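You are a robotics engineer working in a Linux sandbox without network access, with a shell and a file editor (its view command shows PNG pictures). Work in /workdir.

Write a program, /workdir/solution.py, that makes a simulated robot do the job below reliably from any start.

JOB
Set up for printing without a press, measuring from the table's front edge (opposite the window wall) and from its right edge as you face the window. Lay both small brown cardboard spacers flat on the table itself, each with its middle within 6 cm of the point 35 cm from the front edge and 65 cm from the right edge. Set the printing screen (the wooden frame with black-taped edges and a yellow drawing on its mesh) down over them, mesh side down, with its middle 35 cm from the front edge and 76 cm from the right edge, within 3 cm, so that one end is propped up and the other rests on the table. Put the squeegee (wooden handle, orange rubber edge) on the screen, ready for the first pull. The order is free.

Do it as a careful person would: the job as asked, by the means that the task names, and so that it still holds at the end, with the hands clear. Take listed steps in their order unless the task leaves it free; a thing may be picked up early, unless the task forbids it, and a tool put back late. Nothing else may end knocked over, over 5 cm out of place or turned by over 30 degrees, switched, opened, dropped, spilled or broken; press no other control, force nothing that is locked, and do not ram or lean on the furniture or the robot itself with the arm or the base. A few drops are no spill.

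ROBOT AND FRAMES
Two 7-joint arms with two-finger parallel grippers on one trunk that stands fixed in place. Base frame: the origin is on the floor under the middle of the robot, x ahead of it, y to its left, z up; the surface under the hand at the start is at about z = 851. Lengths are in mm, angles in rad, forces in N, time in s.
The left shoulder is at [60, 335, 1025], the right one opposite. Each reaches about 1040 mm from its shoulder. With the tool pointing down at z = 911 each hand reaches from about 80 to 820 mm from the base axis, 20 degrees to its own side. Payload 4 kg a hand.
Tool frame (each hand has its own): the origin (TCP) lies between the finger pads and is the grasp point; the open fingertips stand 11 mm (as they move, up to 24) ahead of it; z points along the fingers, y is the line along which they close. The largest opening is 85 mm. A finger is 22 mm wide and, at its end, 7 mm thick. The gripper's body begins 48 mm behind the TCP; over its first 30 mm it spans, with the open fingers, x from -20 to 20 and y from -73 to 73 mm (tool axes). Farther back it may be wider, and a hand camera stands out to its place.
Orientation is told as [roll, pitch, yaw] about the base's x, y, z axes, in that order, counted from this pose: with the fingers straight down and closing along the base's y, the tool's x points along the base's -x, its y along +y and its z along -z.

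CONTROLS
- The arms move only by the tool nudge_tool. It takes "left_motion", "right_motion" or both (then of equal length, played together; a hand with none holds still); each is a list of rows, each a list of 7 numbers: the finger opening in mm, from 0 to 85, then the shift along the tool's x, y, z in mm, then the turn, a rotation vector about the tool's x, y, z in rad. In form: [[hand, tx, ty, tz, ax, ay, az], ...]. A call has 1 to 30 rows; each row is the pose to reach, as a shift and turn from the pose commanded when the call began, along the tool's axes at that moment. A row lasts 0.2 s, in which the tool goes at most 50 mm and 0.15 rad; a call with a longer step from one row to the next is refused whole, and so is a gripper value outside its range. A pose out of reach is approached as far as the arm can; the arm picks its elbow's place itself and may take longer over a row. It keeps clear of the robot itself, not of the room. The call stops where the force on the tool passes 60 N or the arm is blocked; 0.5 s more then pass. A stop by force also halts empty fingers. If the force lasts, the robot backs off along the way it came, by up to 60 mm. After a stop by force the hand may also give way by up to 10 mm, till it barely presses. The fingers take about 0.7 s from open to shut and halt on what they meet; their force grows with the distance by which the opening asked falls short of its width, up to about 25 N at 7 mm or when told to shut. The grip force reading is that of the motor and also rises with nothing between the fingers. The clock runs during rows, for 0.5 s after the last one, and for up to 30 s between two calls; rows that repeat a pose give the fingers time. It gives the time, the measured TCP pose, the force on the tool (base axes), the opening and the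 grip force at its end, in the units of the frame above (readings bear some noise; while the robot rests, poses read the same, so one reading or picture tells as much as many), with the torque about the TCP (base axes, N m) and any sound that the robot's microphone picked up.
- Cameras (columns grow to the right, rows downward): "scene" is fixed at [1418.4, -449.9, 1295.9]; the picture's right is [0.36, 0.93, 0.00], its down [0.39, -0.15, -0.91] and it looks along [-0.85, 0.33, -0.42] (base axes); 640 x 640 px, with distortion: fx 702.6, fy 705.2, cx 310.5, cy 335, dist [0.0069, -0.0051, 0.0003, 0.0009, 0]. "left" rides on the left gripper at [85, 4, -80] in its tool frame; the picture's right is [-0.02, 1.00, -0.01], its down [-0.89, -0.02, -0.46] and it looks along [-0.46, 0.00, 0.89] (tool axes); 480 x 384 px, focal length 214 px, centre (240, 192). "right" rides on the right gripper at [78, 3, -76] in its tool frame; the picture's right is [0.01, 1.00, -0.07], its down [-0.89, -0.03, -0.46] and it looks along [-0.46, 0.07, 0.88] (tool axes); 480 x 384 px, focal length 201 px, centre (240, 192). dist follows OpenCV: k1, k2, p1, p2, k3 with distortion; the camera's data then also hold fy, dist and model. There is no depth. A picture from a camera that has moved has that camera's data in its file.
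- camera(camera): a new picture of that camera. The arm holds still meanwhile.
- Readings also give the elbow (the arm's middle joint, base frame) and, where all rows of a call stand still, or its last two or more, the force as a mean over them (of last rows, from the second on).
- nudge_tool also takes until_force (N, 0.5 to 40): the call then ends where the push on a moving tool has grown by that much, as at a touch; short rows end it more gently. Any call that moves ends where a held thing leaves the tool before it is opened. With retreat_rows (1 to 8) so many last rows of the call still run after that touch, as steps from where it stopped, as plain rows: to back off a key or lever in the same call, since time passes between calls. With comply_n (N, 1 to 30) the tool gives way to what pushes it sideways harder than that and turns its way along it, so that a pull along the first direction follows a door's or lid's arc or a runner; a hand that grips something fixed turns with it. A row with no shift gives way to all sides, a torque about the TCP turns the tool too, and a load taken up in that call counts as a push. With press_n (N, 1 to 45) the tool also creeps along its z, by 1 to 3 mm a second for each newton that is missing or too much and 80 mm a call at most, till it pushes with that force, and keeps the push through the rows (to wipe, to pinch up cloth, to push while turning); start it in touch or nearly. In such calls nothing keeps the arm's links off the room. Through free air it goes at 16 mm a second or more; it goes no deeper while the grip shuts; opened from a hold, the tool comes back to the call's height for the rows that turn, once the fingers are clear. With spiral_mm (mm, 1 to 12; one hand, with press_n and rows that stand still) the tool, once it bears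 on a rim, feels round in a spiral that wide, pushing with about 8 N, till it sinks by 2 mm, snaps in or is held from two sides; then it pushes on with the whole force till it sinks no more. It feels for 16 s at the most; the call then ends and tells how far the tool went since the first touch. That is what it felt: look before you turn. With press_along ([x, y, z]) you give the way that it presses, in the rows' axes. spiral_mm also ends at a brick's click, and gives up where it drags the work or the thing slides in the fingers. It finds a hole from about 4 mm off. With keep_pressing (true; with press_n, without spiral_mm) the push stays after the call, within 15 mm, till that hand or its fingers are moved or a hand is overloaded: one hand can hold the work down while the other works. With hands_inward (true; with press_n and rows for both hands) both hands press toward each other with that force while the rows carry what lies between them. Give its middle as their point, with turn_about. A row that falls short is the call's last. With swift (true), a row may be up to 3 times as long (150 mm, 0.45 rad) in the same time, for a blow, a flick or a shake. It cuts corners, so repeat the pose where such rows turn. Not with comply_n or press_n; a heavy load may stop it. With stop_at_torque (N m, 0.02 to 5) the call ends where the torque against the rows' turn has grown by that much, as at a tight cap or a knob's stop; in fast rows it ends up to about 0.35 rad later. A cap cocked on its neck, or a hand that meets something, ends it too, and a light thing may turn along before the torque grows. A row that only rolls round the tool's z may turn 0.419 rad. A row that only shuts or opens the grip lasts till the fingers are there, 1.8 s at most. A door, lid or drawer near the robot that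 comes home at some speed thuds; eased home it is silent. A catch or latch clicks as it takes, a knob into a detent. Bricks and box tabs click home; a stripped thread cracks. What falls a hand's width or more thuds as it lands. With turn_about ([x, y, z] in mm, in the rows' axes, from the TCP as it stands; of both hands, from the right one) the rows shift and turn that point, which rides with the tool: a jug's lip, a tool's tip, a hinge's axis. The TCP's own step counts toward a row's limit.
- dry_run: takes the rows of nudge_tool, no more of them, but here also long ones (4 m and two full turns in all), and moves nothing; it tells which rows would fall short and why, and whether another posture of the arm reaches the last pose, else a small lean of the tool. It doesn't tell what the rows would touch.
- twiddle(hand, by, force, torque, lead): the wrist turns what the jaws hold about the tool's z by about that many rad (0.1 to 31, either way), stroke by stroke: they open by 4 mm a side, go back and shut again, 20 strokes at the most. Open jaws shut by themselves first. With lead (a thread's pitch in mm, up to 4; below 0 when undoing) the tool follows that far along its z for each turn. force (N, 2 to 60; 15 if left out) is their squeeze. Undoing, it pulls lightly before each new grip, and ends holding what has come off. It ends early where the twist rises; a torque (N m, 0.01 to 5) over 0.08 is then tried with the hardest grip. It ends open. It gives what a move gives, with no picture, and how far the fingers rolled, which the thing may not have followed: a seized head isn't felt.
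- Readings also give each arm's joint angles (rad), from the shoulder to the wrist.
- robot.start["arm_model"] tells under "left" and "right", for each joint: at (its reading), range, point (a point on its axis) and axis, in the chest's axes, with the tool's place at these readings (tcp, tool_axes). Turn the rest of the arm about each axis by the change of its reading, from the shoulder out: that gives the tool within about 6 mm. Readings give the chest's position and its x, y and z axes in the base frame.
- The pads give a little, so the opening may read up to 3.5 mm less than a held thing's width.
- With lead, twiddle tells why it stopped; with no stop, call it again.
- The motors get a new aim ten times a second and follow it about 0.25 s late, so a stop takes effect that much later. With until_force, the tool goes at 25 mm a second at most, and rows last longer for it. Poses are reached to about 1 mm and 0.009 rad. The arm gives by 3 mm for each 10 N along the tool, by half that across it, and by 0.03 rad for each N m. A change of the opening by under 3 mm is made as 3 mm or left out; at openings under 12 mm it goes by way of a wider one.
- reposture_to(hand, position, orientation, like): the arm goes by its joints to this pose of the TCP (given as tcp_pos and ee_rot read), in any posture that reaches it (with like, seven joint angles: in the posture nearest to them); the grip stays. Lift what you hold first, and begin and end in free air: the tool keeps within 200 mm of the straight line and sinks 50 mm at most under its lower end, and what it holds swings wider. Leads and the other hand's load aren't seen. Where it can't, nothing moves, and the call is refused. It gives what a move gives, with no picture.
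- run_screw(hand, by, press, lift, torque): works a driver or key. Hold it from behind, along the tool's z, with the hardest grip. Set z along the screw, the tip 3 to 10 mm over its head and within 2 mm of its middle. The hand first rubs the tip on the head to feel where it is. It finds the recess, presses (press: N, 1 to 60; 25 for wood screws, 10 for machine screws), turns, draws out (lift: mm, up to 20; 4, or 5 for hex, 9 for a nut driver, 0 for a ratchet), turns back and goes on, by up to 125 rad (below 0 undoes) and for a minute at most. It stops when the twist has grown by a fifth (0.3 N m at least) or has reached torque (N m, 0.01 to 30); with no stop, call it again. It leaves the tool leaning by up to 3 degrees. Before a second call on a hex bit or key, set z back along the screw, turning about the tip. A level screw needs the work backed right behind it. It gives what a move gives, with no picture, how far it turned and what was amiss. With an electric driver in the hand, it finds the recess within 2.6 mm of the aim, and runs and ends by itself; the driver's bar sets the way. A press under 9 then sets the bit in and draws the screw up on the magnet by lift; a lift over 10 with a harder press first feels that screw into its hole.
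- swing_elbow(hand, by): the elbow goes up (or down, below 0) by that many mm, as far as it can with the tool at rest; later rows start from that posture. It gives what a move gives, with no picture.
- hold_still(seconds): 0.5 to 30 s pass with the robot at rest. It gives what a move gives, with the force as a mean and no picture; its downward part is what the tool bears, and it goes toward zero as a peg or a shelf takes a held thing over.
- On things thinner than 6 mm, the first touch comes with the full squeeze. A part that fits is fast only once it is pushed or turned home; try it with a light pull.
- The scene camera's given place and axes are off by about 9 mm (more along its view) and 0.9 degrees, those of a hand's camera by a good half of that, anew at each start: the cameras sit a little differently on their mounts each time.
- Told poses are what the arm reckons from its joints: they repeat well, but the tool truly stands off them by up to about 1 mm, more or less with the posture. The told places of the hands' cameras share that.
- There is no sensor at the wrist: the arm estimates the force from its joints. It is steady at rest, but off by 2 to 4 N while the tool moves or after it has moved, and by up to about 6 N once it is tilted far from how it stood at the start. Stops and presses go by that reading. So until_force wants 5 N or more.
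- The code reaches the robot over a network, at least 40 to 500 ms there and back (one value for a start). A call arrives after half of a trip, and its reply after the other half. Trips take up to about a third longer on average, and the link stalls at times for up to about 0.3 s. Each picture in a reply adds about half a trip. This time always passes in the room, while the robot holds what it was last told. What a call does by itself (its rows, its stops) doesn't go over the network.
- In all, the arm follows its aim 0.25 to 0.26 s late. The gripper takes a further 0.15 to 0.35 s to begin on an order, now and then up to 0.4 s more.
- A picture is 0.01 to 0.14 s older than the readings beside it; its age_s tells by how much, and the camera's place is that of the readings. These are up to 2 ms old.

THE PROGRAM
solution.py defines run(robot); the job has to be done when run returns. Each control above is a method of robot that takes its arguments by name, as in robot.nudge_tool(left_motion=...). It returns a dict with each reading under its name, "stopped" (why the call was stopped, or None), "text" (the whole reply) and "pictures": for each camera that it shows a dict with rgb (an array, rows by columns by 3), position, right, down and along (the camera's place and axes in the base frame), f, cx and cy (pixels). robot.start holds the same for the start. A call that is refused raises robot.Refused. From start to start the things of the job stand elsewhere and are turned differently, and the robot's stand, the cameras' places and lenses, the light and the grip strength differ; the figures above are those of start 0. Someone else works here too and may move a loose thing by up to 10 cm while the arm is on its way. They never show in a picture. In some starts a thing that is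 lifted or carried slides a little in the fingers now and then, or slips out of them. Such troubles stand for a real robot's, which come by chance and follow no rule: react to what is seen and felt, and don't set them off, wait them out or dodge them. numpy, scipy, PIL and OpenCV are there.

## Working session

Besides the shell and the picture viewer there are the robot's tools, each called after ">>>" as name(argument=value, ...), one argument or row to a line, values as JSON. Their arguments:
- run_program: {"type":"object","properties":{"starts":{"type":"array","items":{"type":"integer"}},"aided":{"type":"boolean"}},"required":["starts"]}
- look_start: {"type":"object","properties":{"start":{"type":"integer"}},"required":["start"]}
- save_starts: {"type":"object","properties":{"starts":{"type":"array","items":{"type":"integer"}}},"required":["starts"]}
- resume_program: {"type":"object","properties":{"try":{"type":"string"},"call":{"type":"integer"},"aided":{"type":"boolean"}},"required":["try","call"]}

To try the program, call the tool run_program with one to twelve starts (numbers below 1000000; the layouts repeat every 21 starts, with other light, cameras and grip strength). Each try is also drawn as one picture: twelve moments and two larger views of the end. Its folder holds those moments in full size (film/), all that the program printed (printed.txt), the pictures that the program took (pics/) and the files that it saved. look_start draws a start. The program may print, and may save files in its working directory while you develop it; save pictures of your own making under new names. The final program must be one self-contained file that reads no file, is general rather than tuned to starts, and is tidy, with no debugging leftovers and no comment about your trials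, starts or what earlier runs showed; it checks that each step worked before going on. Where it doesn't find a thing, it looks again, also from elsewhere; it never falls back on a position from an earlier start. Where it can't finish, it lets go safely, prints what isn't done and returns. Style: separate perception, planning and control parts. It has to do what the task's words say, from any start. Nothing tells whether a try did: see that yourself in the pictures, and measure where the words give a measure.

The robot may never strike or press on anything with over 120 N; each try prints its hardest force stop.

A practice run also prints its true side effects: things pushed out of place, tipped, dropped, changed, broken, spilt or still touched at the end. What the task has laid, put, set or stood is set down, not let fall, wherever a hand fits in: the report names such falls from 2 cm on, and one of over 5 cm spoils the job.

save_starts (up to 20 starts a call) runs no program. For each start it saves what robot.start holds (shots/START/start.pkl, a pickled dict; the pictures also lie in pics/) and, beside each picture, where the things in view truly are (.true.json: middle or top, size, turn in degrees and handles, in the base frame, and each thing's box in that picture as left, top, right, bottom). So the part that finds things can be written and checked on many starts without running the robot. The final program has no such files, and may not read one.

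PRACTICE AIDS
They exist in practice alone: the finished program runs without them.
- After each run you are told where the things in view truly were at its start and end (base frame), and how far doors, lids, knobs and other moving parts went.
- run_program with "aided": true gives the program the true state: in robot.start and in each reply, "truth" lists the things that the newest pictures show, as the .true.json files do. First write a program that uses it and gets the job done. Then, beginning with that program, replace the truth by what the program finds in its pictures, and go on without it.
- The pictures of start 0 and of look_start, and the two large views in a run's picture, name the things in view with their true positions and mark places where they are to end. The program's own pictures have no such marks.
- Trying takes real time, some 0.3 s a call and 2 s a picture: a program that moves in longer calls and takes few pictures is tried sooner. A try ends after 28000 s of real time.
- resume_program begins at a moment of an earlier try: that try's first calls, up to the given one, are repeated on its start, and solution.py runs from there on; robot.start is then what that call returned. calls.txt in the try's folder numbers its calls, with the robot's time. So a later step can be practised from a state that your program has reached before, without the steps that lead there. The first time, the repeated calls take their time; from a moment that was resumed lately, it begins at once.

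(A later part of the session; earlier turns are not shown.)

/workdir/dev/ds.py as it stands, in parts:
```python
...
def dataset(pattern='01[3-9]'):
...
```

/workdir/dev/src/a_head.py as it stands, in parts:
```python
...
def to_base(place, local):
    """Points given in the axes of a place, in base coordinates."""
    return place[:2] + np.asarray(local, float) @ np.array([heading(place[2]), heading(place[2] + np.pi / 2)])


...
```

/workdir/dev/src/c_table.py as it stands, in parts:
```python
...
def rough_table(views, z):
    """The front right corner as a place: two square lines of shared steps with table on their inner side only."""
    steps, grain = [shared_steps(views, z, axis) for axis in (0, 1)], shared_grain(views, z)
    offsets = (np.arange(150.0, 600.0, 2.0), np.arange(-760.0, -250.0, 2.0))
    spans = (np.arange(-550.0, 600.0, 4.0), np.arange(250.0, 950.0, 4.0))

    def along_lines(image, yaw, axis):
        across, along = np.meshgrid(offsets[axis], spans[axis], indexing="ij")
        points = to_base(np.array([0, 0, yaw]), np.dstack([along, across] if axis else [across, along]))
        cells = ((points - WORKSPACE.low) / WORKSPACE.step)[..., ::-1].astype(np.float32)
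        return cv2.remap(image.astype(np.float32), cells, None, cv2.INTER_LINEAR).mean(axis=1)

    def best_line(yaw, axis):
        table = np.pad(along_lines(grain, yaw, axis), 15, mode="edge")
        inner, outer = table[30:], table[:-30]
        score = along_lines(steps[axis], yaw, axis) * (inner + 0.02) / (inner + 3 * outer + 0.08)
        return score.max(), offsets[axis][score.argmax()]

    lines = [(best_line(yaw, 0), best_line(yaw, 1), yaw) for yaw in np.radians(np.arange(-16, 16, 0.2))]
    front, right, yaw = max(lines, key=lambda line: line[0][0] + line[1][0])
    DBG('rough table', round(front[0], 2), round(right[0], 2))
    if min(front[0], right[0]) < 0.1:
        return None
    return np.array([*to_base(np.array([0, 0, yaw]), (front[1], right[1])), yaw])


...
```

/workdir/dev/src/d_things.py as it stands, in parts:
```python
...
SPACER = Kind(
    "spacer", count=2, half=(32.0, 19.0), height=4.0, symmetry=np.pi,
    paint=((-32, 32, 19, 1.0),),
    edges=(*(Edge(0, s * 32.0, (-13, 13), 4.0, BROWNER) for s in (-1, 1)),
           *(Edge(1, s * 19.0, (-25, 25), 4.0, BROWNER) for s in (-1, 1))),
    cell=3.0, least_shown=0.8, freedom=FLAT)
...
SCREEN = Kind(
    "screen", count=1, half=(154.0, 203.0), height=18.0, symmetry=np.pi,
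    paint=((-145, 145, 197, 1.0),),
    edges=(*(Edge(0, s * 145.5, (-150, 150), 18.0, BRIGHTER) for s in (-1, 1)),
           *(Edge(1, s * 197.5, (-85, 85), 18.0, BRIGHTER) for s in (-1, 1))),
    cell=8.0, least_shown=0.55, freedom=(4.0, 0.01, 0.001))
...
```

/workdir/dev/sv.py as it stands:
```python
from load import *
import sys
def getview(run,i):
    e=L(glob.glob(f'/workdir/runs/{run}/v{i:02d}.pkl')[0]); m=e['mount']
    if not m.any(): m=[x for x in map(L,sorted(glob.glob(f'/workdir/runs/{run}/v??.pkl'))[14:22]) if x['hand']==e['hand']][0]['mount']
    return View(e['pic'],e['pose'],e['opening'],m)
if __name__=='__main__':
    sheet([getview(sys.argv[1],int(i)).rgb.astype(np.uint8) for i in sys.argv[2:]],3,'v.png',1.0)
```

>>> run_program(
  starts=[121,122,123,124,125,126,127,128,129,130,131,132],
)

```text
start 121: the program ran to its end; ended at 304 s after 129 calls; force stops 0; side effects: none; picture: runs/017_start121/film.png
truly, at the start (base frame, mm): cardboard spacer middle [452.0, -65.0, 849.0], turned -39.0 degrees; work table middle [1002.0, 107.0, 422.0], turned -97.0 degrees; cardboard spacer middle [502.0, 29.0, 849.0], turned -150.0 degrees; printing screen middle [797.0, -367.0, 856.0], turned -84.0 degrees; squeegee middle [403.0, -345.0, 858.0], turned -163.0 degrees
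truly, at the end (base frame, mm): work table middle [1002.0, 107.0, 422.0], turned -97.0 degrees; printing screen middle [687.0, 120.0, 859.0], turned -97.0 degrees; squeegee middle [696.0, 191.0, 862.0], turned -7.0 degrees; long tape strip middle [718.0, 475.0, 855.0], its own corners [[706.0, 616.0, 857.0], [685.0, 342.0, 880.0], [732.0, 336.0, 871.0], [754.0, 611.0, 861.0]], 100% lying open; release paper middle [765.0, 469.0, 856.0], its own corners [[693.0, 630.0, 860.0], [671.0, 328.0, 890.0], [837.0, 309.0, 859.0], [860.0, 610.0, 884.0]], 100% lying open
truly, parts that move: pressure roller turns from 0 (shut) to 360 (open) degrees: 0 at the start, 0 to 0 on the way, 0 at the end
Done: the screen is propped on both spacers, with the squeegee on it.

start 122: the program ran to its end; ended at 307 s after 128 calls; force stops 0; side effects: none; picture: runs/017_start122/film.png
truly, at the start (base frame, mm): cardboard spacer middle [518.0, 27.0, 850.0], turned -91.0 degrees; work table middle [1030.0, 152.0, 423.0], turned -95.0 degrees; cardboard spacer middle [566.0, 120.0, 850.0], turned -113.0 degrees; printing screen middle [768.0, -308.0, 857.0], turned -82.0 degrees; squeegee middle [385.0, -378.0, 859.0], turned 95.0 degrees
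truly, at the end (base frame, mm): work table middle [1030.0, 152.0, 423.0], turned -95.0 degrees; printing screen middle [713.0, 153.0, 860.0], turned -95.0 degrees; squeegee middle [718.0, 225.0, 863.0], turned -5.0 degrees; long tape strip middle [733.0, 511.0, 855.0], its own corners [[715.0, 651.0, 859.0], [705.0, 377.0, 881.0], [752.0, 373.0, 872.0], [763.0, 648.0, 862.0]], 100% lying open; release paper middle [780.0, 507.0, 857.0], its own corners [[701.0, 665.0, 861.0], [692.0, 363.0, 891.0], [858.0, 350.0, 860.0], [869.0, 652.0, 885.0]], 100% lying open
truly, parts that move: pressure roller turns from 0 (shut) to 360 (open) degrees: 0 at the start, 0 to 0 on the way, 0 at the end
Done: the screen is propped on both spacers, with the squeegee on it.

start 123: the program ran to its end; ended at 359 s after 141 calls; force stops 0; side effects: none; picture: runs/017_start123/film.png
truly, at the start (base frame, mm): cardboard spacer middle [503.0, -37.0, 859.0], turned -19.0 degrees; work table middle [1002.0, 285.0, 432.0], turned -88.0 degrees; cardboard spacer middle [456.0, 111.0, 859.0], turned -91.0 degrees; printing screen middle [880.0, -189.0, 866.0], turned -76.0 degrees; squeegee middle [460.0, -330.0, 868.0], turned 170.0 degrees
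truly, at the end (base frame, mm): work table middle [1002.0, 285.0, 432.0], turned -88.0 degrees; printing screen middle [689.0, 252.0, 869.0], turned -88.0 degrees; squeegee middle [687.0, 321.0, 871.0], turned 2.0 degrees; long tape strip middle [667.0, 607.0, 864.0], its own corners [[634.0, 745.0, 867.0], [654.0, 470.0, 890.0], [701.0, 472.0, 881.0], [682.0, 747.0, 871.0]], 100% lying open; release paper middle [714.0, 608.0, 866.0], its own corners [[619.0, 757.0, 870.0], [642.0, 455.0, 900.0], [809.0, 460.0, 869.0], [787.0, 762.0, 894.0]], 100% lying open; short tape strip middle [727.0, 544.0, 861.0], its own corners [[716.0, 599.0, 858.0], [714.0, 491.0, 873.0], [738.0, 490.0, 869.0], [740.0, 598.0, 859.0]], 100% lying open; short tape strip middle [719.0, 678.0, 861.0], its own corners [[698.0, 730.0, 868.0], [715.0, 622.0, 858.0], [739.0, 626.0, 858.0], [722.0, 733.0, 871.0]], 100% lying open; short tape strip middle [768.0, 545.0, 859.0], its own corners [[746.0, 597.0, 858.0], [767.0, 490.0, 867.0], [791.0, 494.0, 864.0], [770.0, 601.0, 858.0]], 100% lying open; short tape strip middle [760.0, 679.0, 863.0], its own corners [[748.0, 733.0, 874.0], [748.0, 625.0, 858.0], [772.0, 625.0, 858.0], [772.0, 731.0, 878.0]], 100% lying open
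truly, parts that move: pressure roller turns from 0 (shut) to 360 (open) degrees: 0 at the start, 0 to 0 on the way, 0 at the end
Done: the screen is propped on both spacers, with the squeegee on it.

start 124: the program ran to its end; ended at 301 s after 127 calls; force stops 0; side effects: none; picture: runs/017_start124/film.png
truly, at the start (base frame, mm): cardboard spacer middle [436.0, -93.0, 861.0], turned 141.0 degrees; work table middle [985.0, 245.0, 434.0], turned -89.0 degrees; cardboard spacer middle [450.0, 64.0, 861.0], turned -153.0 degrees; printing screen middle [814.0, -253.0, 868.0], turned -76.0 degrees; squeegee middle [525.0, -379.0, 870.0], turned 62.0 degrees
truly, at the end (base frame, mm): work table middle [985.0, 245.0, 434.0], turned -89.0 degrees; printing screen middle [671.0, 215.0, 871.0], turned -88.0 degrees; squeegee middle [669.0, 284.0, 873.0], turned 1.0 degrees; long tape strip middle [652.0, 572.0, 866.0], its own corners [[617.0, 709.0, 869.0], [640.0, 435.0, 892.0], [687.0, 437.0, 883.0], [665.0, 712.0, 873.0]], 100% lying open; release paper middle [699.0, 574.0, 868.0], its own corners [[602.0, 721.0, 872.0], [628.0, 420.0, 902.0], [795.0, 427.0, 871.0], [770.0, 728.0, 896.0]], 100% lying open; short tape strip middle [712.0, 510.0, 863.0], its own corners [[701.0, 564.0, 860.0], [700.0, 456.0, 874.0], [724.0, 455.0, 871.0], [725.0, 564.0, 861.0]], 100% lying open; short tape strip middle [703.0, 644.0, 863.0], its own corners [[682.0, 695.0, 870.0], [700.0, 588.0, 860.0], [723.0, 592.0, 860.0], [706.0, 698.0, 874.0]], 100% lying open; short tape strip middle [745.0, 645.0, 865.0], its own corners [[732.0, 698.0, 877.0], [733.0, 590.0, 860.0], [757.0, 590.0, 860.0], [756.0, 697.0, 880.0]], 100% lying open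; short tape strip middle [754.0, 511.0, 861.0], its own corners [[731.0, 562.0, 860.0], [753.0, 456.0, 869.0], [777.0, 460.0, 866.0], [755.0, 567.0, 860.0]], 100% lying open
Done: the screen is propped on both spacers, with the squeegee on it.

start 125: the program ran to its end; ended at 402 s after 179 calls; force stops 0; side effects: none; picture: runs/017_start125/film.png
truly, at the start (base frame, mm): cardboard spacer middle [463.0, -95.0, 843.0], turned -10.0 degrees; work table middle [964.0, 150.0, 416.0], turned -94.0 degrees; cardboard spacer middle [493.0, 113.0, 843.0], turned 175.0 degrees; printing screen middle [782.0, -308.0, 850.0], turned -81.0 degrees; squeegee middle [372.0, -316.0, 852.0], turned -58.0 degrees
truly, at the end (base frame, mm): work table middle [964.0, 150.0, 416.0], turned -94.0 degrees; printing screen middle [648.0, 148.0, 853.0], turned -94.0 degrees; squeegee middle [654.0, 219.0, 856.0], turned -4.0 degrees; long tape strip middle [663.0, 504.0, 849.0], its own corners [[643.0, 644.0, 852.0], [636.0, 369.0, 875.0], [683.0, 366.0, 866.0], [691.0, 642.0, 855.0]], 100% lying open; release paper middle [709.0, 501.0, 850.0], its own corners [[630.0, 658.0, 855.0], [623.0, 355.0, 884.0], [789.0, 344.0, 853.0], [797.0, 646.0, 878.0]], 100% lying open; short tape strip middle [721.0, 570.0, 846.0], its own corners [[706.0, 623.0, 853.0], [712.0, 514.0, 843.0], [736.0, 516.0, 843.0], [730.0, 624.0, 856.0]], 100% lying open; short tape strip middle [716.0, 435.0, 846.0], its own corners [[710.0, 491.0, 843.0], [698.0, 384.0, 857.0], [721.0, 380.0, 854.0], [734.0, 488.0, 843.0]], 100% lying open; short tape strip middle [763.0, 566.0, 848.0], its own corners [[756.0, 621.0, 859.0], [745.0, 514.0, 843.0], [769.0, 511.0,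 842.0], [779.0, 617.0, 863.0]], 100% lying open; short tape strip middle [757.0, 432.0, 844.0], its own corners [[741.0, 486.0, 843.0], [751.0, 377.0, 852.0], [774.0, 379.0, 848.0], [764.0, 488.0, 843.0]], 100% lying open
truly, parts that move: pressure roller turns from 0 (shut) to 360 (open) degrees: 0 at the start, 0 to 0 on the way, 0 at the end; tape brake knob turns from 0 (shut) to 180 (open) degrees: 0 at the start, 0 to 0 on the way, 0 at the end; tape reel turns from 0 (shut) to 360 (open) degrees: 0 at the start, 0 to 0 on the way, 0 at the end
Done: the screen is propped on both spacers, with the squeegee on it.

start 126: the program ran to its end; ended at 281 s after 110 calls; force stops 0; side effects: none; picture: runs/017_start126/film.png
truly, at the start (base frame, mm): cardboard spacer middle [455.0, -21.0, 853.0], turned 136.0 degrees; work table middle [1026.0, 175.0, 426.0], turned -97.0 degrees; cardboard spacer middle [470.0, 52.0, 853.0], turned 96.0 degrees; printing screen middle [735.0, -239.0, 860.0], turned -84.0 degrees; squeegee middle [401.0, -244.0, 862.0], turned 84.0 degrees
truly, at the end (base frame, mm): work table middle [1026.0, 175.0, 426.0], turned -97.0 degrees; printing screen middle [711.0, 188.0, 863.0], turned -96.0 degrees; squeegee middle [719.0, 258.0, 865.0], turned -7.0 degrees; long tape strip middle [741.0, 543.0, 858.0], its own corners [[726.0, 683.0, 861.0], [709.0, 409.0, 884.0], [756.0, 404.0, 875.0], [774.0, 679.0, 865.0]], 100% lying open; release paper middle [787.0, 538.0, 860.0], its own corners [[713.0, 697.0, 864.0], [696.0, 396.0, 894.0], [861.0, 378.0, 863.0], [880.0, 680.0, 888.0]], 100% lying open
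Done: the screen is propped on both spacers, with the squeegee on it.

start 127: the program ran to its end; ended at 350 s after 142 calls; force stops 0; side effects: none; picture: runs/017_start127/film.png
truly, at the start (base frame, mm): cardboard spacer middle [429.0, 101.0, 845.0], turned 115.0 degrees; work table middle [910.0, 324.0, 418.0], turned -89.0 degrees; cardboard spacer middle [428.0, 328.0, 845.0], turned -122.0 degrees; printing screen middle [757.0, -157.0, 852.0], turned -76.0 degrees; squeegee middle [460.0, -244.0, 854.0], turned -176.0 degrees; short tape strip middle [635.0, 583.0, 848.0], its own corners [[624.0, 638.0, 844.0], [622.0, 530.0, 859.0], [646.0, 529.0, 856.0], [648.0, 638.0, 845.0]], 100% lying open; short tape strip middle [677.0, 584.0, 845.0], its own corners [[655.0, 636.0, 845.0], [675.0, 529.0, 853.0], [699.0, 533.0, 850.0], [678.0, 640.0, 845.0]], 100% lying open; long tape strip middle [575.0, 647.0, 850.0], its own corners [[543.0, 784.0, 853.0], [562.0, 510.0, 876.0], [609.0, 511.0, 867.0], [590.0, 786.0, 857.0]], 100% lying open; release paper middle [622.0, 648.0, 852.0], its own corners [[528.0, 796.0, 856.0], [550.0, 495.0, 886.0], [717.0, 499.0, 855.0], [695.0, 801.0, 880.0]], 100% lying open
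truly, at the end (base frame, mm): work table middle [910.0, 324.0, 418.0], turned -89.0 degrees; printing screen middle [597.0, 289.0, 855.0], turned -88.0 degrees; squeegee middle [596.0, 361.0, 857.0], turned 2.0 degrees; long tape strip middle [575.0, 647.0, 850.0], its own corners [[543.0, 784.0, 853.0], [562.0, 510.0, 876.0], [609.0, 511.0, 867.0], [590.0, 786.0, 857.0]], 100% lying open; short tape strip middle [635.0, 583.0, 848.0], its own corners [[624.0, 638.0, 844.0], [622.0, 530.0, 859.0], [646.0, 529.0, 856.0], [648.0, 638.0, 845.0]], 100% lying open; release paper middle [622.0, 648.0, 852.0], its own corners [[528.0, 796.0, 856.0], [550.0, 495.0, 886.0], [717.0, 499.0, 855.0], [695.0, 801.0, 880.0]], 100% lying open; short tape strip middle [677.0, 584.0, 845.0], its own corners [[655.0, 636.0, 845.0], [675.0, 529.0, 853.0], [699.0, 533.0, 850.0], [678.0, 640.0, 845.0]], 100% lying open; short tape strip middle [627.0, 717.0, 847.0], its own corners [[607.0, 769.0, 854.0], [623.0, 662.0, 845.0], [647.0, 665.0, 844.0], [631.0, 772.0, 857.0]], 100% lying open; short tape strip middle [669.0, 718.0, 849.0], its own corners [[657.0, 772.0, 860.0], [657.0, 664.0, 844.0], [681.0, 664.0, 844.0], [681.0, 770.0, 864.0]], 100% lying open
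truly, parts that move: pressure roller turns from 0 (shut) to 360 (open) degrees: 0 at the start, 0 to 0 on the way, 0 at the end
Done: the screen is propped on both spacers, with the squeegee on it.

start 128: the program ran to its end; ended at 308 s after 135 calls; force stops 0; side effects: none; picture: runs/017_start128/film.png
truly, at the start (base frame, mm): cardboard spacer middle [424.0, 119.0, 846.0], turned -157.0 degrees; work table middle [914.0, 360.0, 419.0], turned -85.0 degrees; cardboard spacer middle [384.0, 286.0, 846.0], turned 43.0 degrees; printing screen middle [806.0, -90.0, 853.0], turned -72.0 degrees; squeegee middle [432.0, -63.0, 855.0], turned -123.0 degrees; short tape strip middle [623.0, 602.0, 849.0], its own corners [[608.0, 656.0, 845.0], [613.0, 548.0, 860.0], [637.0, 548.0, 857.0], [632.0, 657.0, 846.0]], 100% lying open; long tape strip middle [559.0, 661.0, 851.0], its own corners [[518.0, 796.0, 854.0], [555.0, 524.0, 877.0], [602.0, 528.0, 868.0], [565.0, 801.0, 858.0]], 100% lying open; short tape strip middle [664.0, 605.0, 846.0], its own corners [[639.0, 655.0, 846.0], [667.0, 550.0, 854.0], [690.0, 555.0, 851.0], [662.0, 661.0, 846.0]], 100% lying open; release paper middle [606.0, 665.0, 853.0], its own corners [[502.0, 807.0, 857.0], [544.0, 508.0, 887.0], [710.0, 523.0, 856.0], [669.0, 823.0, 881.0]], 100% lying open
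truly, at the end (base frame, mm): work table middle [914.0, 360.0, 419.0], turned -85.0 degrees; printing screen middle [605.0, 305.0, 856.0], turned -86.0 degrees; squeegee middle [598.0, 375.0, 858.0], turned 5.0 degrees; long tape strip middle [559.0, 661.0, 851.0], its own corners [[518.0, 796.0, 854.0], [555.0, 524.0, 877.0], [602.0, 528.0, 868.0], [565.0, 801.0, 858.0]], 100% lying open; short tape strip middle [623.0, 602.0, 849.0], its own corners [[608.0, 656.0, 845.0], [613.0, 548.0, 860.0], [637.0, 548.0, 857.0], [632.0, 657.0, 846.0]], 100% lying open; release paper middle [606.0, 665.0, 853.0], its own corners [[502.0, 807.0, 857.0], [544.0, 508.0, 887.0], [710.0, 523.0, 856.0], [669.0, 823.0, 881.0]], 100% lying open; short tape strip middle [664.0, 605.0, 846.0], its own corners [[639.0, 655.0, 846.0], [667.0, 550.0, 854.0], [690.0, 555.0, 851.0], [662.0, 661.0, 846.0]], 100% lying open; short tape strip middle [606.0, 735.0, 848.0], its own corners [[583.0, 786.0, 855.0], [606.0, 679.0, 846.0], [630.0, 684.0, 845.0], [606.0, 790.0, 858.0]], 100% lying open; short tape strip middle [648.0, 738.0, 850.0], its own corners [[633.0, 791.0, 861.0], [639.0, 683.0, 845.0], [663.0, 685.0, 845.0], [657.0, 791.0, 865.0]], 100% lying open
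truly, parts that move: pressure roller turns from 0 (shut) to 360 (open) degrees: 0 at the start, 0 to 0 on the way, 0 at the end
Done: the screen is propped on both spacers, with the squeegee on it.

start 129: the program ran to its end; ended at 326 s after 142 calls; force stops 0; side effects: none; picture: runs/017_start129/film.png
truly, at the start (base frame, mm): cardboard spacer middle [517.0, 4.0, 859.0], turned -107.0 degrees; work table middle [978.0, 313.0, 432.0], turned -84.0 degrees; cardboard spacer middle [498.0, 132.0, 859.0], turned -171.0 degrees; printing screen middle [845.0, -151.0, 866.0], turned -72.0 degrees; squeegee middle [518.0, -168.0, 868.0], turned -82.0 degrees
truly, at the end (base frame, mm): work table middle [978.0, 313.0, 432.0], turned -84.0 degrees; printing screen middle [668.0, 255.0, 869.0], turned -84.0 degrees; squeegee middle [660.0, 325.0, 872.0], turned 6.0 degrees; long tape strip middle [621.0, 610.0, 865.0], its own corners [[578.0, 745.0, 867.0], [618.0, 473.0, 890.0], [664.0, 478.0, 881.0], [625.0, 751.0, 871.0]], 100% lying open; release paper middle [667.0, 615.0, 866.0], its own corners [[562.0, 756.0, 870.0], [607.0, 457.0, 900.0], [773.0, 474.0, 869.0], [729.0, 773.0, 894.0]], 100% lying open; short tape strip middle [685.0, 552.0, 862.0], its own corners [[670.0, 606.0, 859.0], [676.0, 497.0, 873.0], [700.0, 498.0, 870.0], [694.0, 607.0, 859.0]], 100% lying open; short tape strip middle [667.0, 685.0, 861.0], its own corners [[643.0, 735.0, 868.0], [667.0, 629.0, 859.0], [691.0, 634.0, 858.0], [666.0, 740.0, 872.0]], 100% lying open; short tape strip middle [726.0, 556.0, 860.0], its own corners [[701.0, 606.0, 859.0], [729.0, 500.0, 868.0], [752.0, 506.0, 864.0], [724.0, 612.0, 859.0]], 100% lying open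; short tape strip middle [709.0, 689.0, 863.0], its own corners [[693.0, 741.0, 875.0], [700.0, 634.0, 858.0], [724.0, 635.0, 858.0], [717.0, 742.0, 879.0]], 100% lying open
truly, parts that move: pressure roller turns from 0 (shut) to 360 (open) degrees: 0 at the start, 0 to 0 on the way, 0 at the end
Done: the screen is propped on both spacers, with the squeegee on it.

start 130: the program ran to its end; ended at 402 s after 191 calls; force stops 0; side effects: none; picture: runs/017_start130/film.png
truly, at the start (base frame, mm): cardboard spacer middle [482.0, 35.0, 853.0], turned -143.0 degrees; work table middle [1004.0, 252.0, 426.0], turned -93.0 degrees; cardboard spacer middle [520.0, 117.0, 853.0], turned -103.0 degrees; printing screen middle [787.0, -234.0, 860.0], turned -80.0 degrees; squeegee middle [426.0, -111.0, 862.0], turned 91.0 degrees
truly, at the end (base frame, mm): work table middle [1004.0, 252.0, 426.0], turned -93.0 degrees; printing screen middle [688.0, 239.0, 863.0], turned -93.0 degrees; squeegee middle [689.0, 311.0, 865.0], turned -2.0 degrees; long tape strip middle [693.0, 598.0, 858.0], its own corners [[670.0, 737.0, 861.0], [670.0, 462.0, 884.0], [717.0, 460.0, 875.0], [718.0, 736.0, 865.0]], 100% lying open; release paper middle [740.0, 596.0, 860.0], its own corners [[656.0, 750.0, 864.0], [657.0, 448.0, 894.0], [824.0, 441.0, 863.0], [824.0, 743.0, 888.0]], 100% lying open; short tape strip middle [748.0, 530.0, 856.0], its own corners [[741.0, 586.0, 852.0], [731.0, 478.0, 867.0], [755.0, 475.0, 864.0], [765.0, 584.0, 853.0]], 100% lying open; short tape strip middle [790.0, 528.0, 853.0], its own corners [[771.0, 581.0, 852.0], [784.0, 473.0, 861.0], [808.0, 475.0, 858.0], [795.0, 584.0, 853.0]], 100% lying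 open
truly, parts that move: pressure roller turns from 0 (shut) to 360 (open) degrees: 0 at the start, 0 to 0 on the way, 0 at the end
Done: the screen is propped on both spacers, with the squeegee on it.

start 131: the program ran to its end; ended at 313 s after 130 calls; force stops 0; side effects: none; picture: runs/017_start131/film.png
truly, at the start (base frame, mm): cardboard spacer middle [399.0, 51.0, 845.0], turned 145.0 degrees; work table middle [931.0, 222.0, 418.0], turned -90.0 degrees; cardboard spacer middle [379.0, 198.0, 845.0], turned -97.0 degrees; printing screen middle [797.0, -269.0, 852.0], turned -77.0 degrees; squeegee middle [369.0, -279.0, 854.0], turned -123.0 degrees; short tape strip middle [662.0, 489.0, 848.0], its own corners [[653.0, 544.0, 845.0], [648.0, 436.0, 859.0], [672.0, 434.0, 856.0], [677.0, 543.0, 845.0]], 100% lying open; short tape strip middle [704.0, 489.0, 846.0], its own corners [[683.0, 541.0, 845.0], [701.0, 433.0, 854.0], [725.0, 437.0, 850.0], [707.0, 545.0, 845.0]], 100% lying open; long tape strip middle [604.0, 554.0, 851.0], its own corners [[575.0, 692.0, 853.0], [588.0, 417.0, 876.0], [635.0, 417.0, 867.0], [623.0, 693.0, 857.0]], 100% lying open; release paper middle [651.0, 553.0, 852.0], its own corners [[560.0, 704.0, 856.0], [575.0, 402.0, 886.0], [742.0, 403.0, 855.0], [728.0, 705.0, 880.0]], 100% lying open; battery charger middle [925.0, 120.0, 872.0], turned -104.0 degrees
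truly, at the end (base frame, mm): work table middle [931.0, 222.0, 418.0], turned -90.0 degrees; printing screen middle [616.0, 197.0, 855.0], turned -90.0 degrees; squeegee middle [616.0, 268.0, 858.0], turned 0.0 degrees; long tape strip middle [604.0, 554.0, 851.0], its own corners [[575.0, 692.0, 853.0], [588.0, 417.0, 876.0], [635.0, 417.0, 867.0], [623.0, 693.0, 857.0]], 100% lying open; release paper middle [651.0, 553.0, 852.0], its own corners [[560.0, 704.0, 856.0], [575.0, 402.0, 886.0], [742.0, 403.0, 855.0], [728.0, 705.0, 880.0]], 100% lying open; short tape strip middle [658.0, 623.0, 847.0], its own corners [[639.0, 675.0, 854.0], [653.0, 567.0, 845.0], [676.0, 570.0, 844.0], [663.0, 678.0, 858.0]], 100% lying open; short tape strip middle [662.0, 489.0, 848.0], its own corners [[653.0, 544.0, 845.0], [648.0, 436.0, 859.0], [672.0, 434.0, 856.0], [677.0, 543.0, 845.0]], 100% lying open; short tape strip middle [700.0, 623.0, 849.0], its own corners [[689.0, 676.0, 861.0], [686.0, 569.0, 844.0], [710.0, 568.0, 844.0], [713.0, 675.0, 865.0]], 100% lying open; short tape strip middle [704.0, 489.0, 846.0], its own corners [[683.0, 541.0, 845.0], [701.0, 433.0, 854.0], [725.0, 437.0, 850.0], [707.0, 545.0, 845.0]], 100% lying open
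Done: the screen is propped on both spacers, with the squeegee on it.

start 132: the program ran to its end; ended at 297 s after 128 calls; force stops 0; side effects: none; picture: runs/017_start132/film.png
truly, at the start (base frame, mm): cardboard spacer middle [410.0, 47.0, 848.0], turned 87.0 degrees; work table middle [910.0, 316.0, 421.0], turned -88.0 degrees; cardboard spacer middle [405.0, 132.0, 848.0], turned 104.0 degrees; printing screen middle [688.0, -150.0, 855.0], turned -75.0 degrees; squeegee middle [365.0, -176.0, 857.0], turned -128.0 degrees
truly, at the end (base frame, mm): work table middle [910.0, 316.0, 421.0], turned -88.0 degrees; printing screen middle [597.0, 277.0, 858.0], turned -88.0 degrees; squeegee middle [593.0, 346.0, 861.0], turned 2.0 degrees; long tape strip middle [570.0, 634.0, 854.0], its own corners [[535.0, 770.0, 856.0], [559.0, 497.0, 879.0], [606.0, 499.0, 870.0], [583.0, 774.0, 860.0]], 100% lying open; release paper middle [617.0, 636.0, 855.0], its own corners [[520.0, 782.0, 859.0], [548.0, 481.0, 889.0], [714.0, 489.0, 858.0], [688.0, 790.0, 883.0]], 100% lying open; short tape strip middle [631.0, 571.0, 851.0], its own corners [[619.0, 626.0, 848.0], [619.0, 518.0, 862.0], [643.0, 517.0, 859.0], [643.0, 626.0, 848.0]], 100% lying open; short tape strip middle [673.0, 573.0, 849.0], its own corners [[650.0, 624.0, 848.0], [672.0, 518.0, 857.0], [696.0, 522.0, 853.0], [674.0, 629.0, 848.0]], 100% lying open; short tape strip middle [621.0, 705.0, 850.0], its own corners [[600.0, 757.0, 857.0], [618.0, 649.0, 848.0], [642.0, 653.0, 847.0], [624.0, 760.0, 861.0]], 100% lying open; short tape strip middle [663.0, 707.0, 852.0], its own corners [[650.0, 760.0, 864.0], [651.0, 652.0, 847.0], [675.0, 652.0, 847.0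], [674.0, 759.0, 868.0]], 100% lying open
truly, parts that move: pressure roller turns from 0 (shut) to 360 (open) degrees: 0 at the start, 0 to 0 on the way, 0 at the end
Done: the screen is propped on both spacers, with the squeegee on it.
```

```bash
cd /workdir/dev; python rep.py 017 | cut -c1-170 | grep -v "reposture\|left the tool\|moved  " | sed 's/| Done.*//' | head -60; ls ../runs/017_start125 | grep -v pkl
```

```text
== 017_start121 views 31 plans spL spL sqR scR sqL 
    NOTE early touch [ 0.31 0.75 5.48 0. 0. -0. ] r6 the force on the tool change [0.7, 2.4, -0.3]
   early    set down [ 0.62  0.46  6.29  0.    0.   -0.  ]
    NOTE early touch [0.39 0.82 5.45 0.02 0. 0. ] r12 the force on the tool change [1.1, -0.5, -1.5]
== 017_start122 views 30 plans spL spL scR sqR sqL 
== 017_start123 views 33 plans spL spL sqR scR scL sqL 
== 017_start124 views 31 plans spL spL sqR scR sqL 
== 017_start125 views 42 plans spL spL spL sqR sqR sqR scR sqL 
== 017_start126 views 27 plans spL spL scR sqL 
== 017_start127 views 35 plans spL spL sqR sqR scR sqL 
== 017_start128 views 33 plans spL spL spL sqL scL sqL 
== 017_start129 views 34 plans spL spL spL sqR scR sqL 
== 017_start130 views 45 plans spL spL spL spL spL spL scR scR scR sqL 
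   depth    take depth [ 0.14 -0.3  -4.67 -0.    0.    0.  ]
== 017_start131 views 31 plans spL spL sqR scR sqL 
== 017_start132 views 31 plans spL spL sqR scR sqL 
calls.txt
film
film.png
log.txt
pics
printed.txt
solution.py
```

View /workdir/start0/pics/000_scene.png

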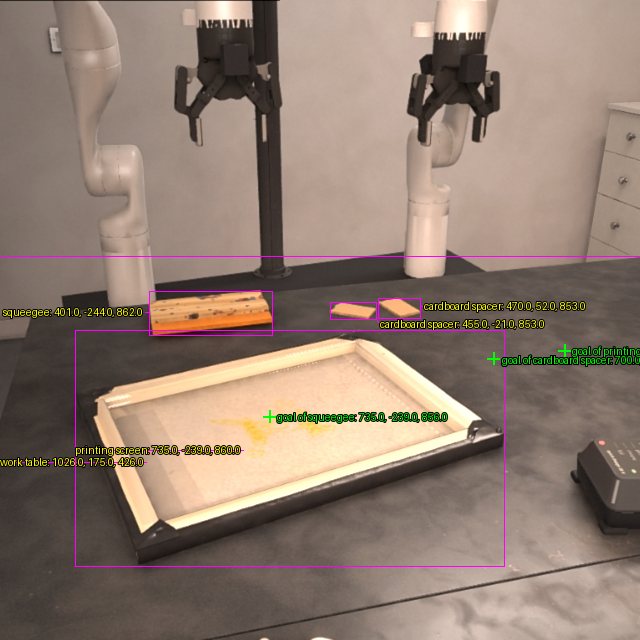

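```bash
cd /workdir; ls start0/pics; ls -d */; grep -rl "goal" --include=*.json . | head
```

```text
000_left.json
000_left.png
000_right.json
000_right.png
000_scene.json
000_scene.png
dev/
pics/
runs/
shots/
start0/
```

```bash
cd /workdir/dev; python - <<'E'
from ds import *
import json
from PIL import Image
c=json.load(open('/workdir/start0/pics/000_scene.json')); print({k:v for k,v in c.items() if k in('position','f','cx','cy','fy')})
A=np.array([c['right'],c['down'],c['along']]); P=np.array(c['position'])
def pr(p): l=A@(np.array(p,float)-P); return np.array([c['cx']+c['f']*l[0]/l[2],c['cy']+c['fy']*l[1]/l[2]])
l=[l for l in open('/workdir/runs/014_start0/log.txt') if l.startswith('   table') or 'to [350' in l or 'to [311' in l or 'to [389' in l]; print(*l[:2],l[-2],l[-1])
im=np.array(Image.open('/workdir/start0/pics/000_scene.png').convert('RGB')).astype(int); g=(im[...,1]>240)&(im[...,0]<30)
for x,y in((270,416),(494,358),(565,350)):
    w=g[y-7:y+8,x-7:x+6]; print('mark',x-7+np.flatnonzero(w.sum(0)>9).mean(),y-7+np.flatnonzero(w.sum(1)>9).mean())
tab=np.array([273,-504,np.radians(-7)])
print(pr((735,-239,856)))
for n,p in(('sp',to_base(tab,(350,650))),('sc',to_base(tab,(350,760)))): print(n,p,pr((*p,851)),pr((*p,853)))
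E
python - <<'E'
from PIL import Image
Image.open('/workdir/start0/pics/000_left.png').resize((960,768),Image.LANCZOS).crop((0,0,960,560)).save('/workdir/dev/z1.png')
E
```

```text
{'position': [1418.4, -449.9, 1295.9], 'f': 702.6, 'cx': 310.5, 'cy': 335.0, 'fy': 705.2}
   table [ 278.04 -507.75   -0.12] 850.6
    PLAN spacer left grasp [474.71  52.87 875.38   0.     0.15   3.26] release [743.48  92.19 875.38   0.     0.15   3.03] lift 9.0 to [389. 650.]
    PLAN squeegee left grasp [ 387.24 -241.76  876.07    0.07    0.      4.61] release [722.81 274.82 880.07   0.07   0.     3.03] lift 37.5 to [350.73 814.56]
    PLAN squeegee left grasp [ 389.26 -243.09  876.07    0.07    0.      4.61] release [722.81 274.82 880.07   0.07   0.     3.03] lift 37.5 to [350.73 814.56]

mark 269.5 416.5
mark 493.5 358.5
mark 564.5 350.5
[269.25 416.96]
sp [699.61  98.5 ] [493.1  361.05] [493.26 359.76]
sc [713.01 207.68] [563.71 352.43] [563.93 351.16]
```

View /workdir/dev/z1.png

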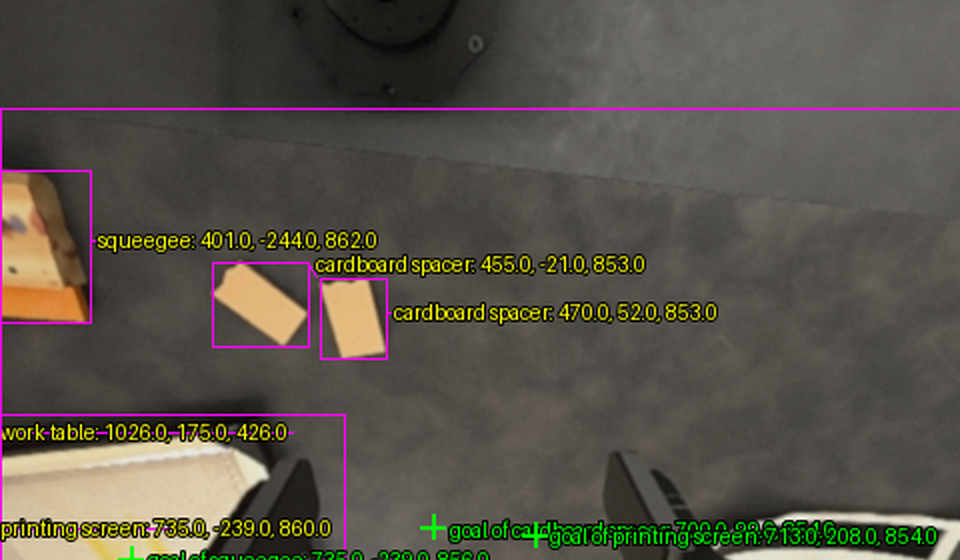

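```bash
cd /workdir/dev; python - <<'E'
from ds import *
D=dataset('01[347]')
S=np.array([[*d[4],d[5]-d[7]] for d in D if d[2] is SCREEN and d[8] and d[4][1]>725]); print(len(S),np.percentile(S,[0,5,50,95,100],axis=0).T, np.sort(np.hypot(S[:,0]-350,S[:,1]-742))[-6:])
S=np.array([[abs(d[4][0]-350),d[4][1]] for d in D if d[2] is SPACER and d[8] and d[4][0]>300 and abs(abs(d[4][0]-350)-39)<8]); print(len(S),np.percentile(S,[0,5,50,95,100],axis=0).T)
E
grep -h "bare until" ../runs/01[347]*/log.txt | sort | uniq -c; grep -h "^   touch [0-9]" ../runs/01[347]*/log.txt | sed 's/np.float64//g' | tr -d '(),[]' | awk '{printf "%.1f/%.1f ", $2-($3+$4)/2, $3-$4}'; echo; grep -h "rough table\|edges" ../runs/01[347]*/log.txt | tr -d '\n' | sed 's/rough table//g; s/edges//g; s/  */ /g'; echo; python rep.py 017 | grep -A22 "start130" | cut -c1-150
```

```text
63 [[346.94 347.19 349.06 350.73 351.08]
 [739.34 739.79 741.56 744.39 744.56]
 [  1.8    2.31   3.3    4.1    4.4 ]] [2.95 2.97 3.03 3.13 3.29 3.37]
124 [[ 32.89  37.93  38.98  39.93  40.21]
 [648.78 649.4  649.99 650.72 651.03]]
      2    bare until 937.0
      3    bare until 938.0
     12    bare until 939.0
     11    bare until 940.0
      1    bare until 941.0
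      1    bare until 942.0
0.6/-0.3 0.4/0.1 1.1/0.3 0.8/-0.6 1.0/0.0 -0.7/0.0 0.6/0.4 1.9/0.1 0.4/0.4 1.5/-0.1 0.6/-0.1 0.5/-0.4 1.0/-0.1 0.5/-1.1 1.0/0.1 0.6/-0.2 0.7/0.1 0.7/-0.2 0.8/0.1 0.8/-0.1 0.9/-0.1 -0.3/-0.6 0.6/0.2 0.5/0.0 -0.7/-0.3 0.7/0.0 0.1/0.1 0.6/0.5 0.6/-0.2 -0.0/0.3 
 0.42 0.38 [(108, 105), (46, 46)] 0.43 0.3 [(134, 125), (24, 22)] 0.33 0.31 [(142, 124), (21, 21)] 0.35 0.29 [(136, 124), (39, 37)] 0.42 0.34 [(139, 129), (32, 32)] 0.32 0.33 [(135, 123), (34, 34)] 0.35 0.28 [(129, 107), (26, 26)] 0.48 0.23 [(116, 92), (18, 16)] 0.39 0.4 [(94, 87), (50, 48)] 0.42 0.25 [(93, 82), (20, 19)] 0.38 0.33 [(106, 86), (45, 45)] 0.33 0.24 [(90, 77), (23, 21)] 0.36 0.26 [(99, 90), (22, 22)] 0.45 0.36 [(123, 119), (23, 23)] 0.31 0.36 [(91, 76), (34, 32)] 0.34 0.37 [(85, 77), (44, 43)] 0.32 0.33 [(92, 80), (29, 29)] 0.4 0.31 [(99, 97), (37, 36)] 0.37 0.27 [(124, 105), (20, 20)] 0.29 0.28 [(137, 127), (18, 18)] 0.36 0.34 [(130, 106), (42, 42)] 0.4 0.26 [(117, 107), (33, 33)] 0.47 0.3 [(124, 116), (22, 22)] 0.34 0.33 [(121, 100), (33, 33)] 0.33 0.44 [(83, 82), (41, 39)] 0.44 0.39 [(99, 94), (47, 47)] 0.36 0.34 [(136, 122), (43, 38)] 0.38 0.35 [(140, 131), (47, 47)] 0.48 0.37 [(108, 99), (31, 31)] 0.46 0.44 [(111, 110), (58, 58)]
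== 017_start130 views 45 plans spL spL spL spL spL spL scR scR scR sqL | Done: the screen is propped on both spacers, with the squeegee on it.
    miss left [723.38 148.85 882.45 0. 0. 3.1 ] [-25.18 -4.85 0.45 0. 0. -0.02] r8 the held thing left the tool [-1.2, -0.1, -0.5] [] 
   moved    update spacer uv [321.72 636.  ] by [-42.68  -6.04   0.     0.     0.    -0.03] z 0.0 [ 0.    0.   -5.69] s
   depth    take depth [ 0.14 -0.3  -4.67 -0.    0.    0.  ]
    miss left [723.38 148.85 882.45 0. 0. 3.1 ] [-0.08 -0.55 -1.95 -0. -0. -0. ] r5 the held thing left the tool [-2.1, -0.9, 1.5] [] 
   moved    update spacer uv [382.89 649.94] by [-6.03  0.77  0.    0.   -0.    0.01] z 0.0 [ 0.   -0.   -2.14] shown 1
    miss left [645.46 152.43 882.45 0. 0. 3.1 ] [-86.16 -60.83 -0.25 0.01 -0.01 -0.46] r4 the held thing left the tool [-0.6, -0.4, 0.1] [] 
   moved    update spacer uv [171.82 540.21] by [-57.93 -42.44   0.    -0.    -0.    -0.31] z 0.0 [ -0.    -0.   -46.48
   moved    update spacer uv [215.25 604.87] by [46.36 62.59 -0.    0.    0.    0.21] z 0.0 [  0.     0.   -34.48] show
    miss right [548.74 247.75 905.67 0. 0.35 -1.62] [ -21.24 -452.45 -0.07 0.01 -0. 0. ] r6 the held thing left the tool [2.9, 2.7, -1.0] [] 
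   moved    update screen uv [402.73 274.25] by [ 52.4  -17.23  -2.8   -0.    -0.     0.11] z 0.0 [-0.   -0.    3.61] s
    miss right [548.74 247.75 905.67 0. 0.35 -1.62] [ -17.74 -389.25 -0.07 0. -0. -0. ] r5 the held thing left the tool [-0.2, 3.0, -0.4] [] 
   moved    update screen uv [352.83 275.93] by [ -0.87 -76.45  -2.8   -0.    -0.     0.01] z 0.0 [-0.   -0.   -2.32] s
== 017_start131 views 31 plans spL spL sqR scR sqL | Done: the screen is propped on both spacers, with the squeegee on it.
== 017_start132 views 31 plans spL spL sqR scR sqL | Done: the screen is propped on both spacers, with the squeegee on it.
```

```bash
cd /workdir/dev && cat build.py && wc -l src/*.py
```

```text
"""python build.py [final|debug] [experiment.py]"""
import glob,sys,re
mode=sys.argv[1] if len(sys.argv)>1 else 'debug'
text=''.join(open(f).read() for f in sorted(glob.glob('/workdir/dev/src/[a-z]_*.py')))
if mode=='final':
    text=''.join(l for l in text.splitlines(True) if not re.match(r'\s*(DBG|SAVE)\(',l))
else:
    text+='''

import pickle
np.set_printoptions(suppress=True,precision=2,linewidth=200)
def LOG(*a):
    with open('log.txt','a') as f: print(*a,file=f)
def DBG(*a): LOG('  ',*a)
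_N=[0]
def SAVE(arm,picture):
    pickle.dump(dict(hand=arm.hand,pic=picture,pose=arm.measured(),opening=arm.read('gripper_width'),mount=arm.mount.copy()),open('v%02d.pkl'%_N[0],'wb')); LOG('   view',_N[0],arm.hand,arm.measured(),'t',arm.reading['time']); _N[0]+=1
'''
    for f in sys.argv[2:]: text+='\n'+open(f).read()
open('/workdir/solution.py','w').write(text)
compile(text,'solution.py','exec'); print(len(text.splitlines()),'lines')
  117 src/a_head.py
  146 src/b_view.py
   99 src/c_table.py
  218 src/d_things.py
   79 src/e_scene.py
  357 src/f_plan.py
  134 src/g_arm.py
  177 src/h_job.py
 1327 total
```

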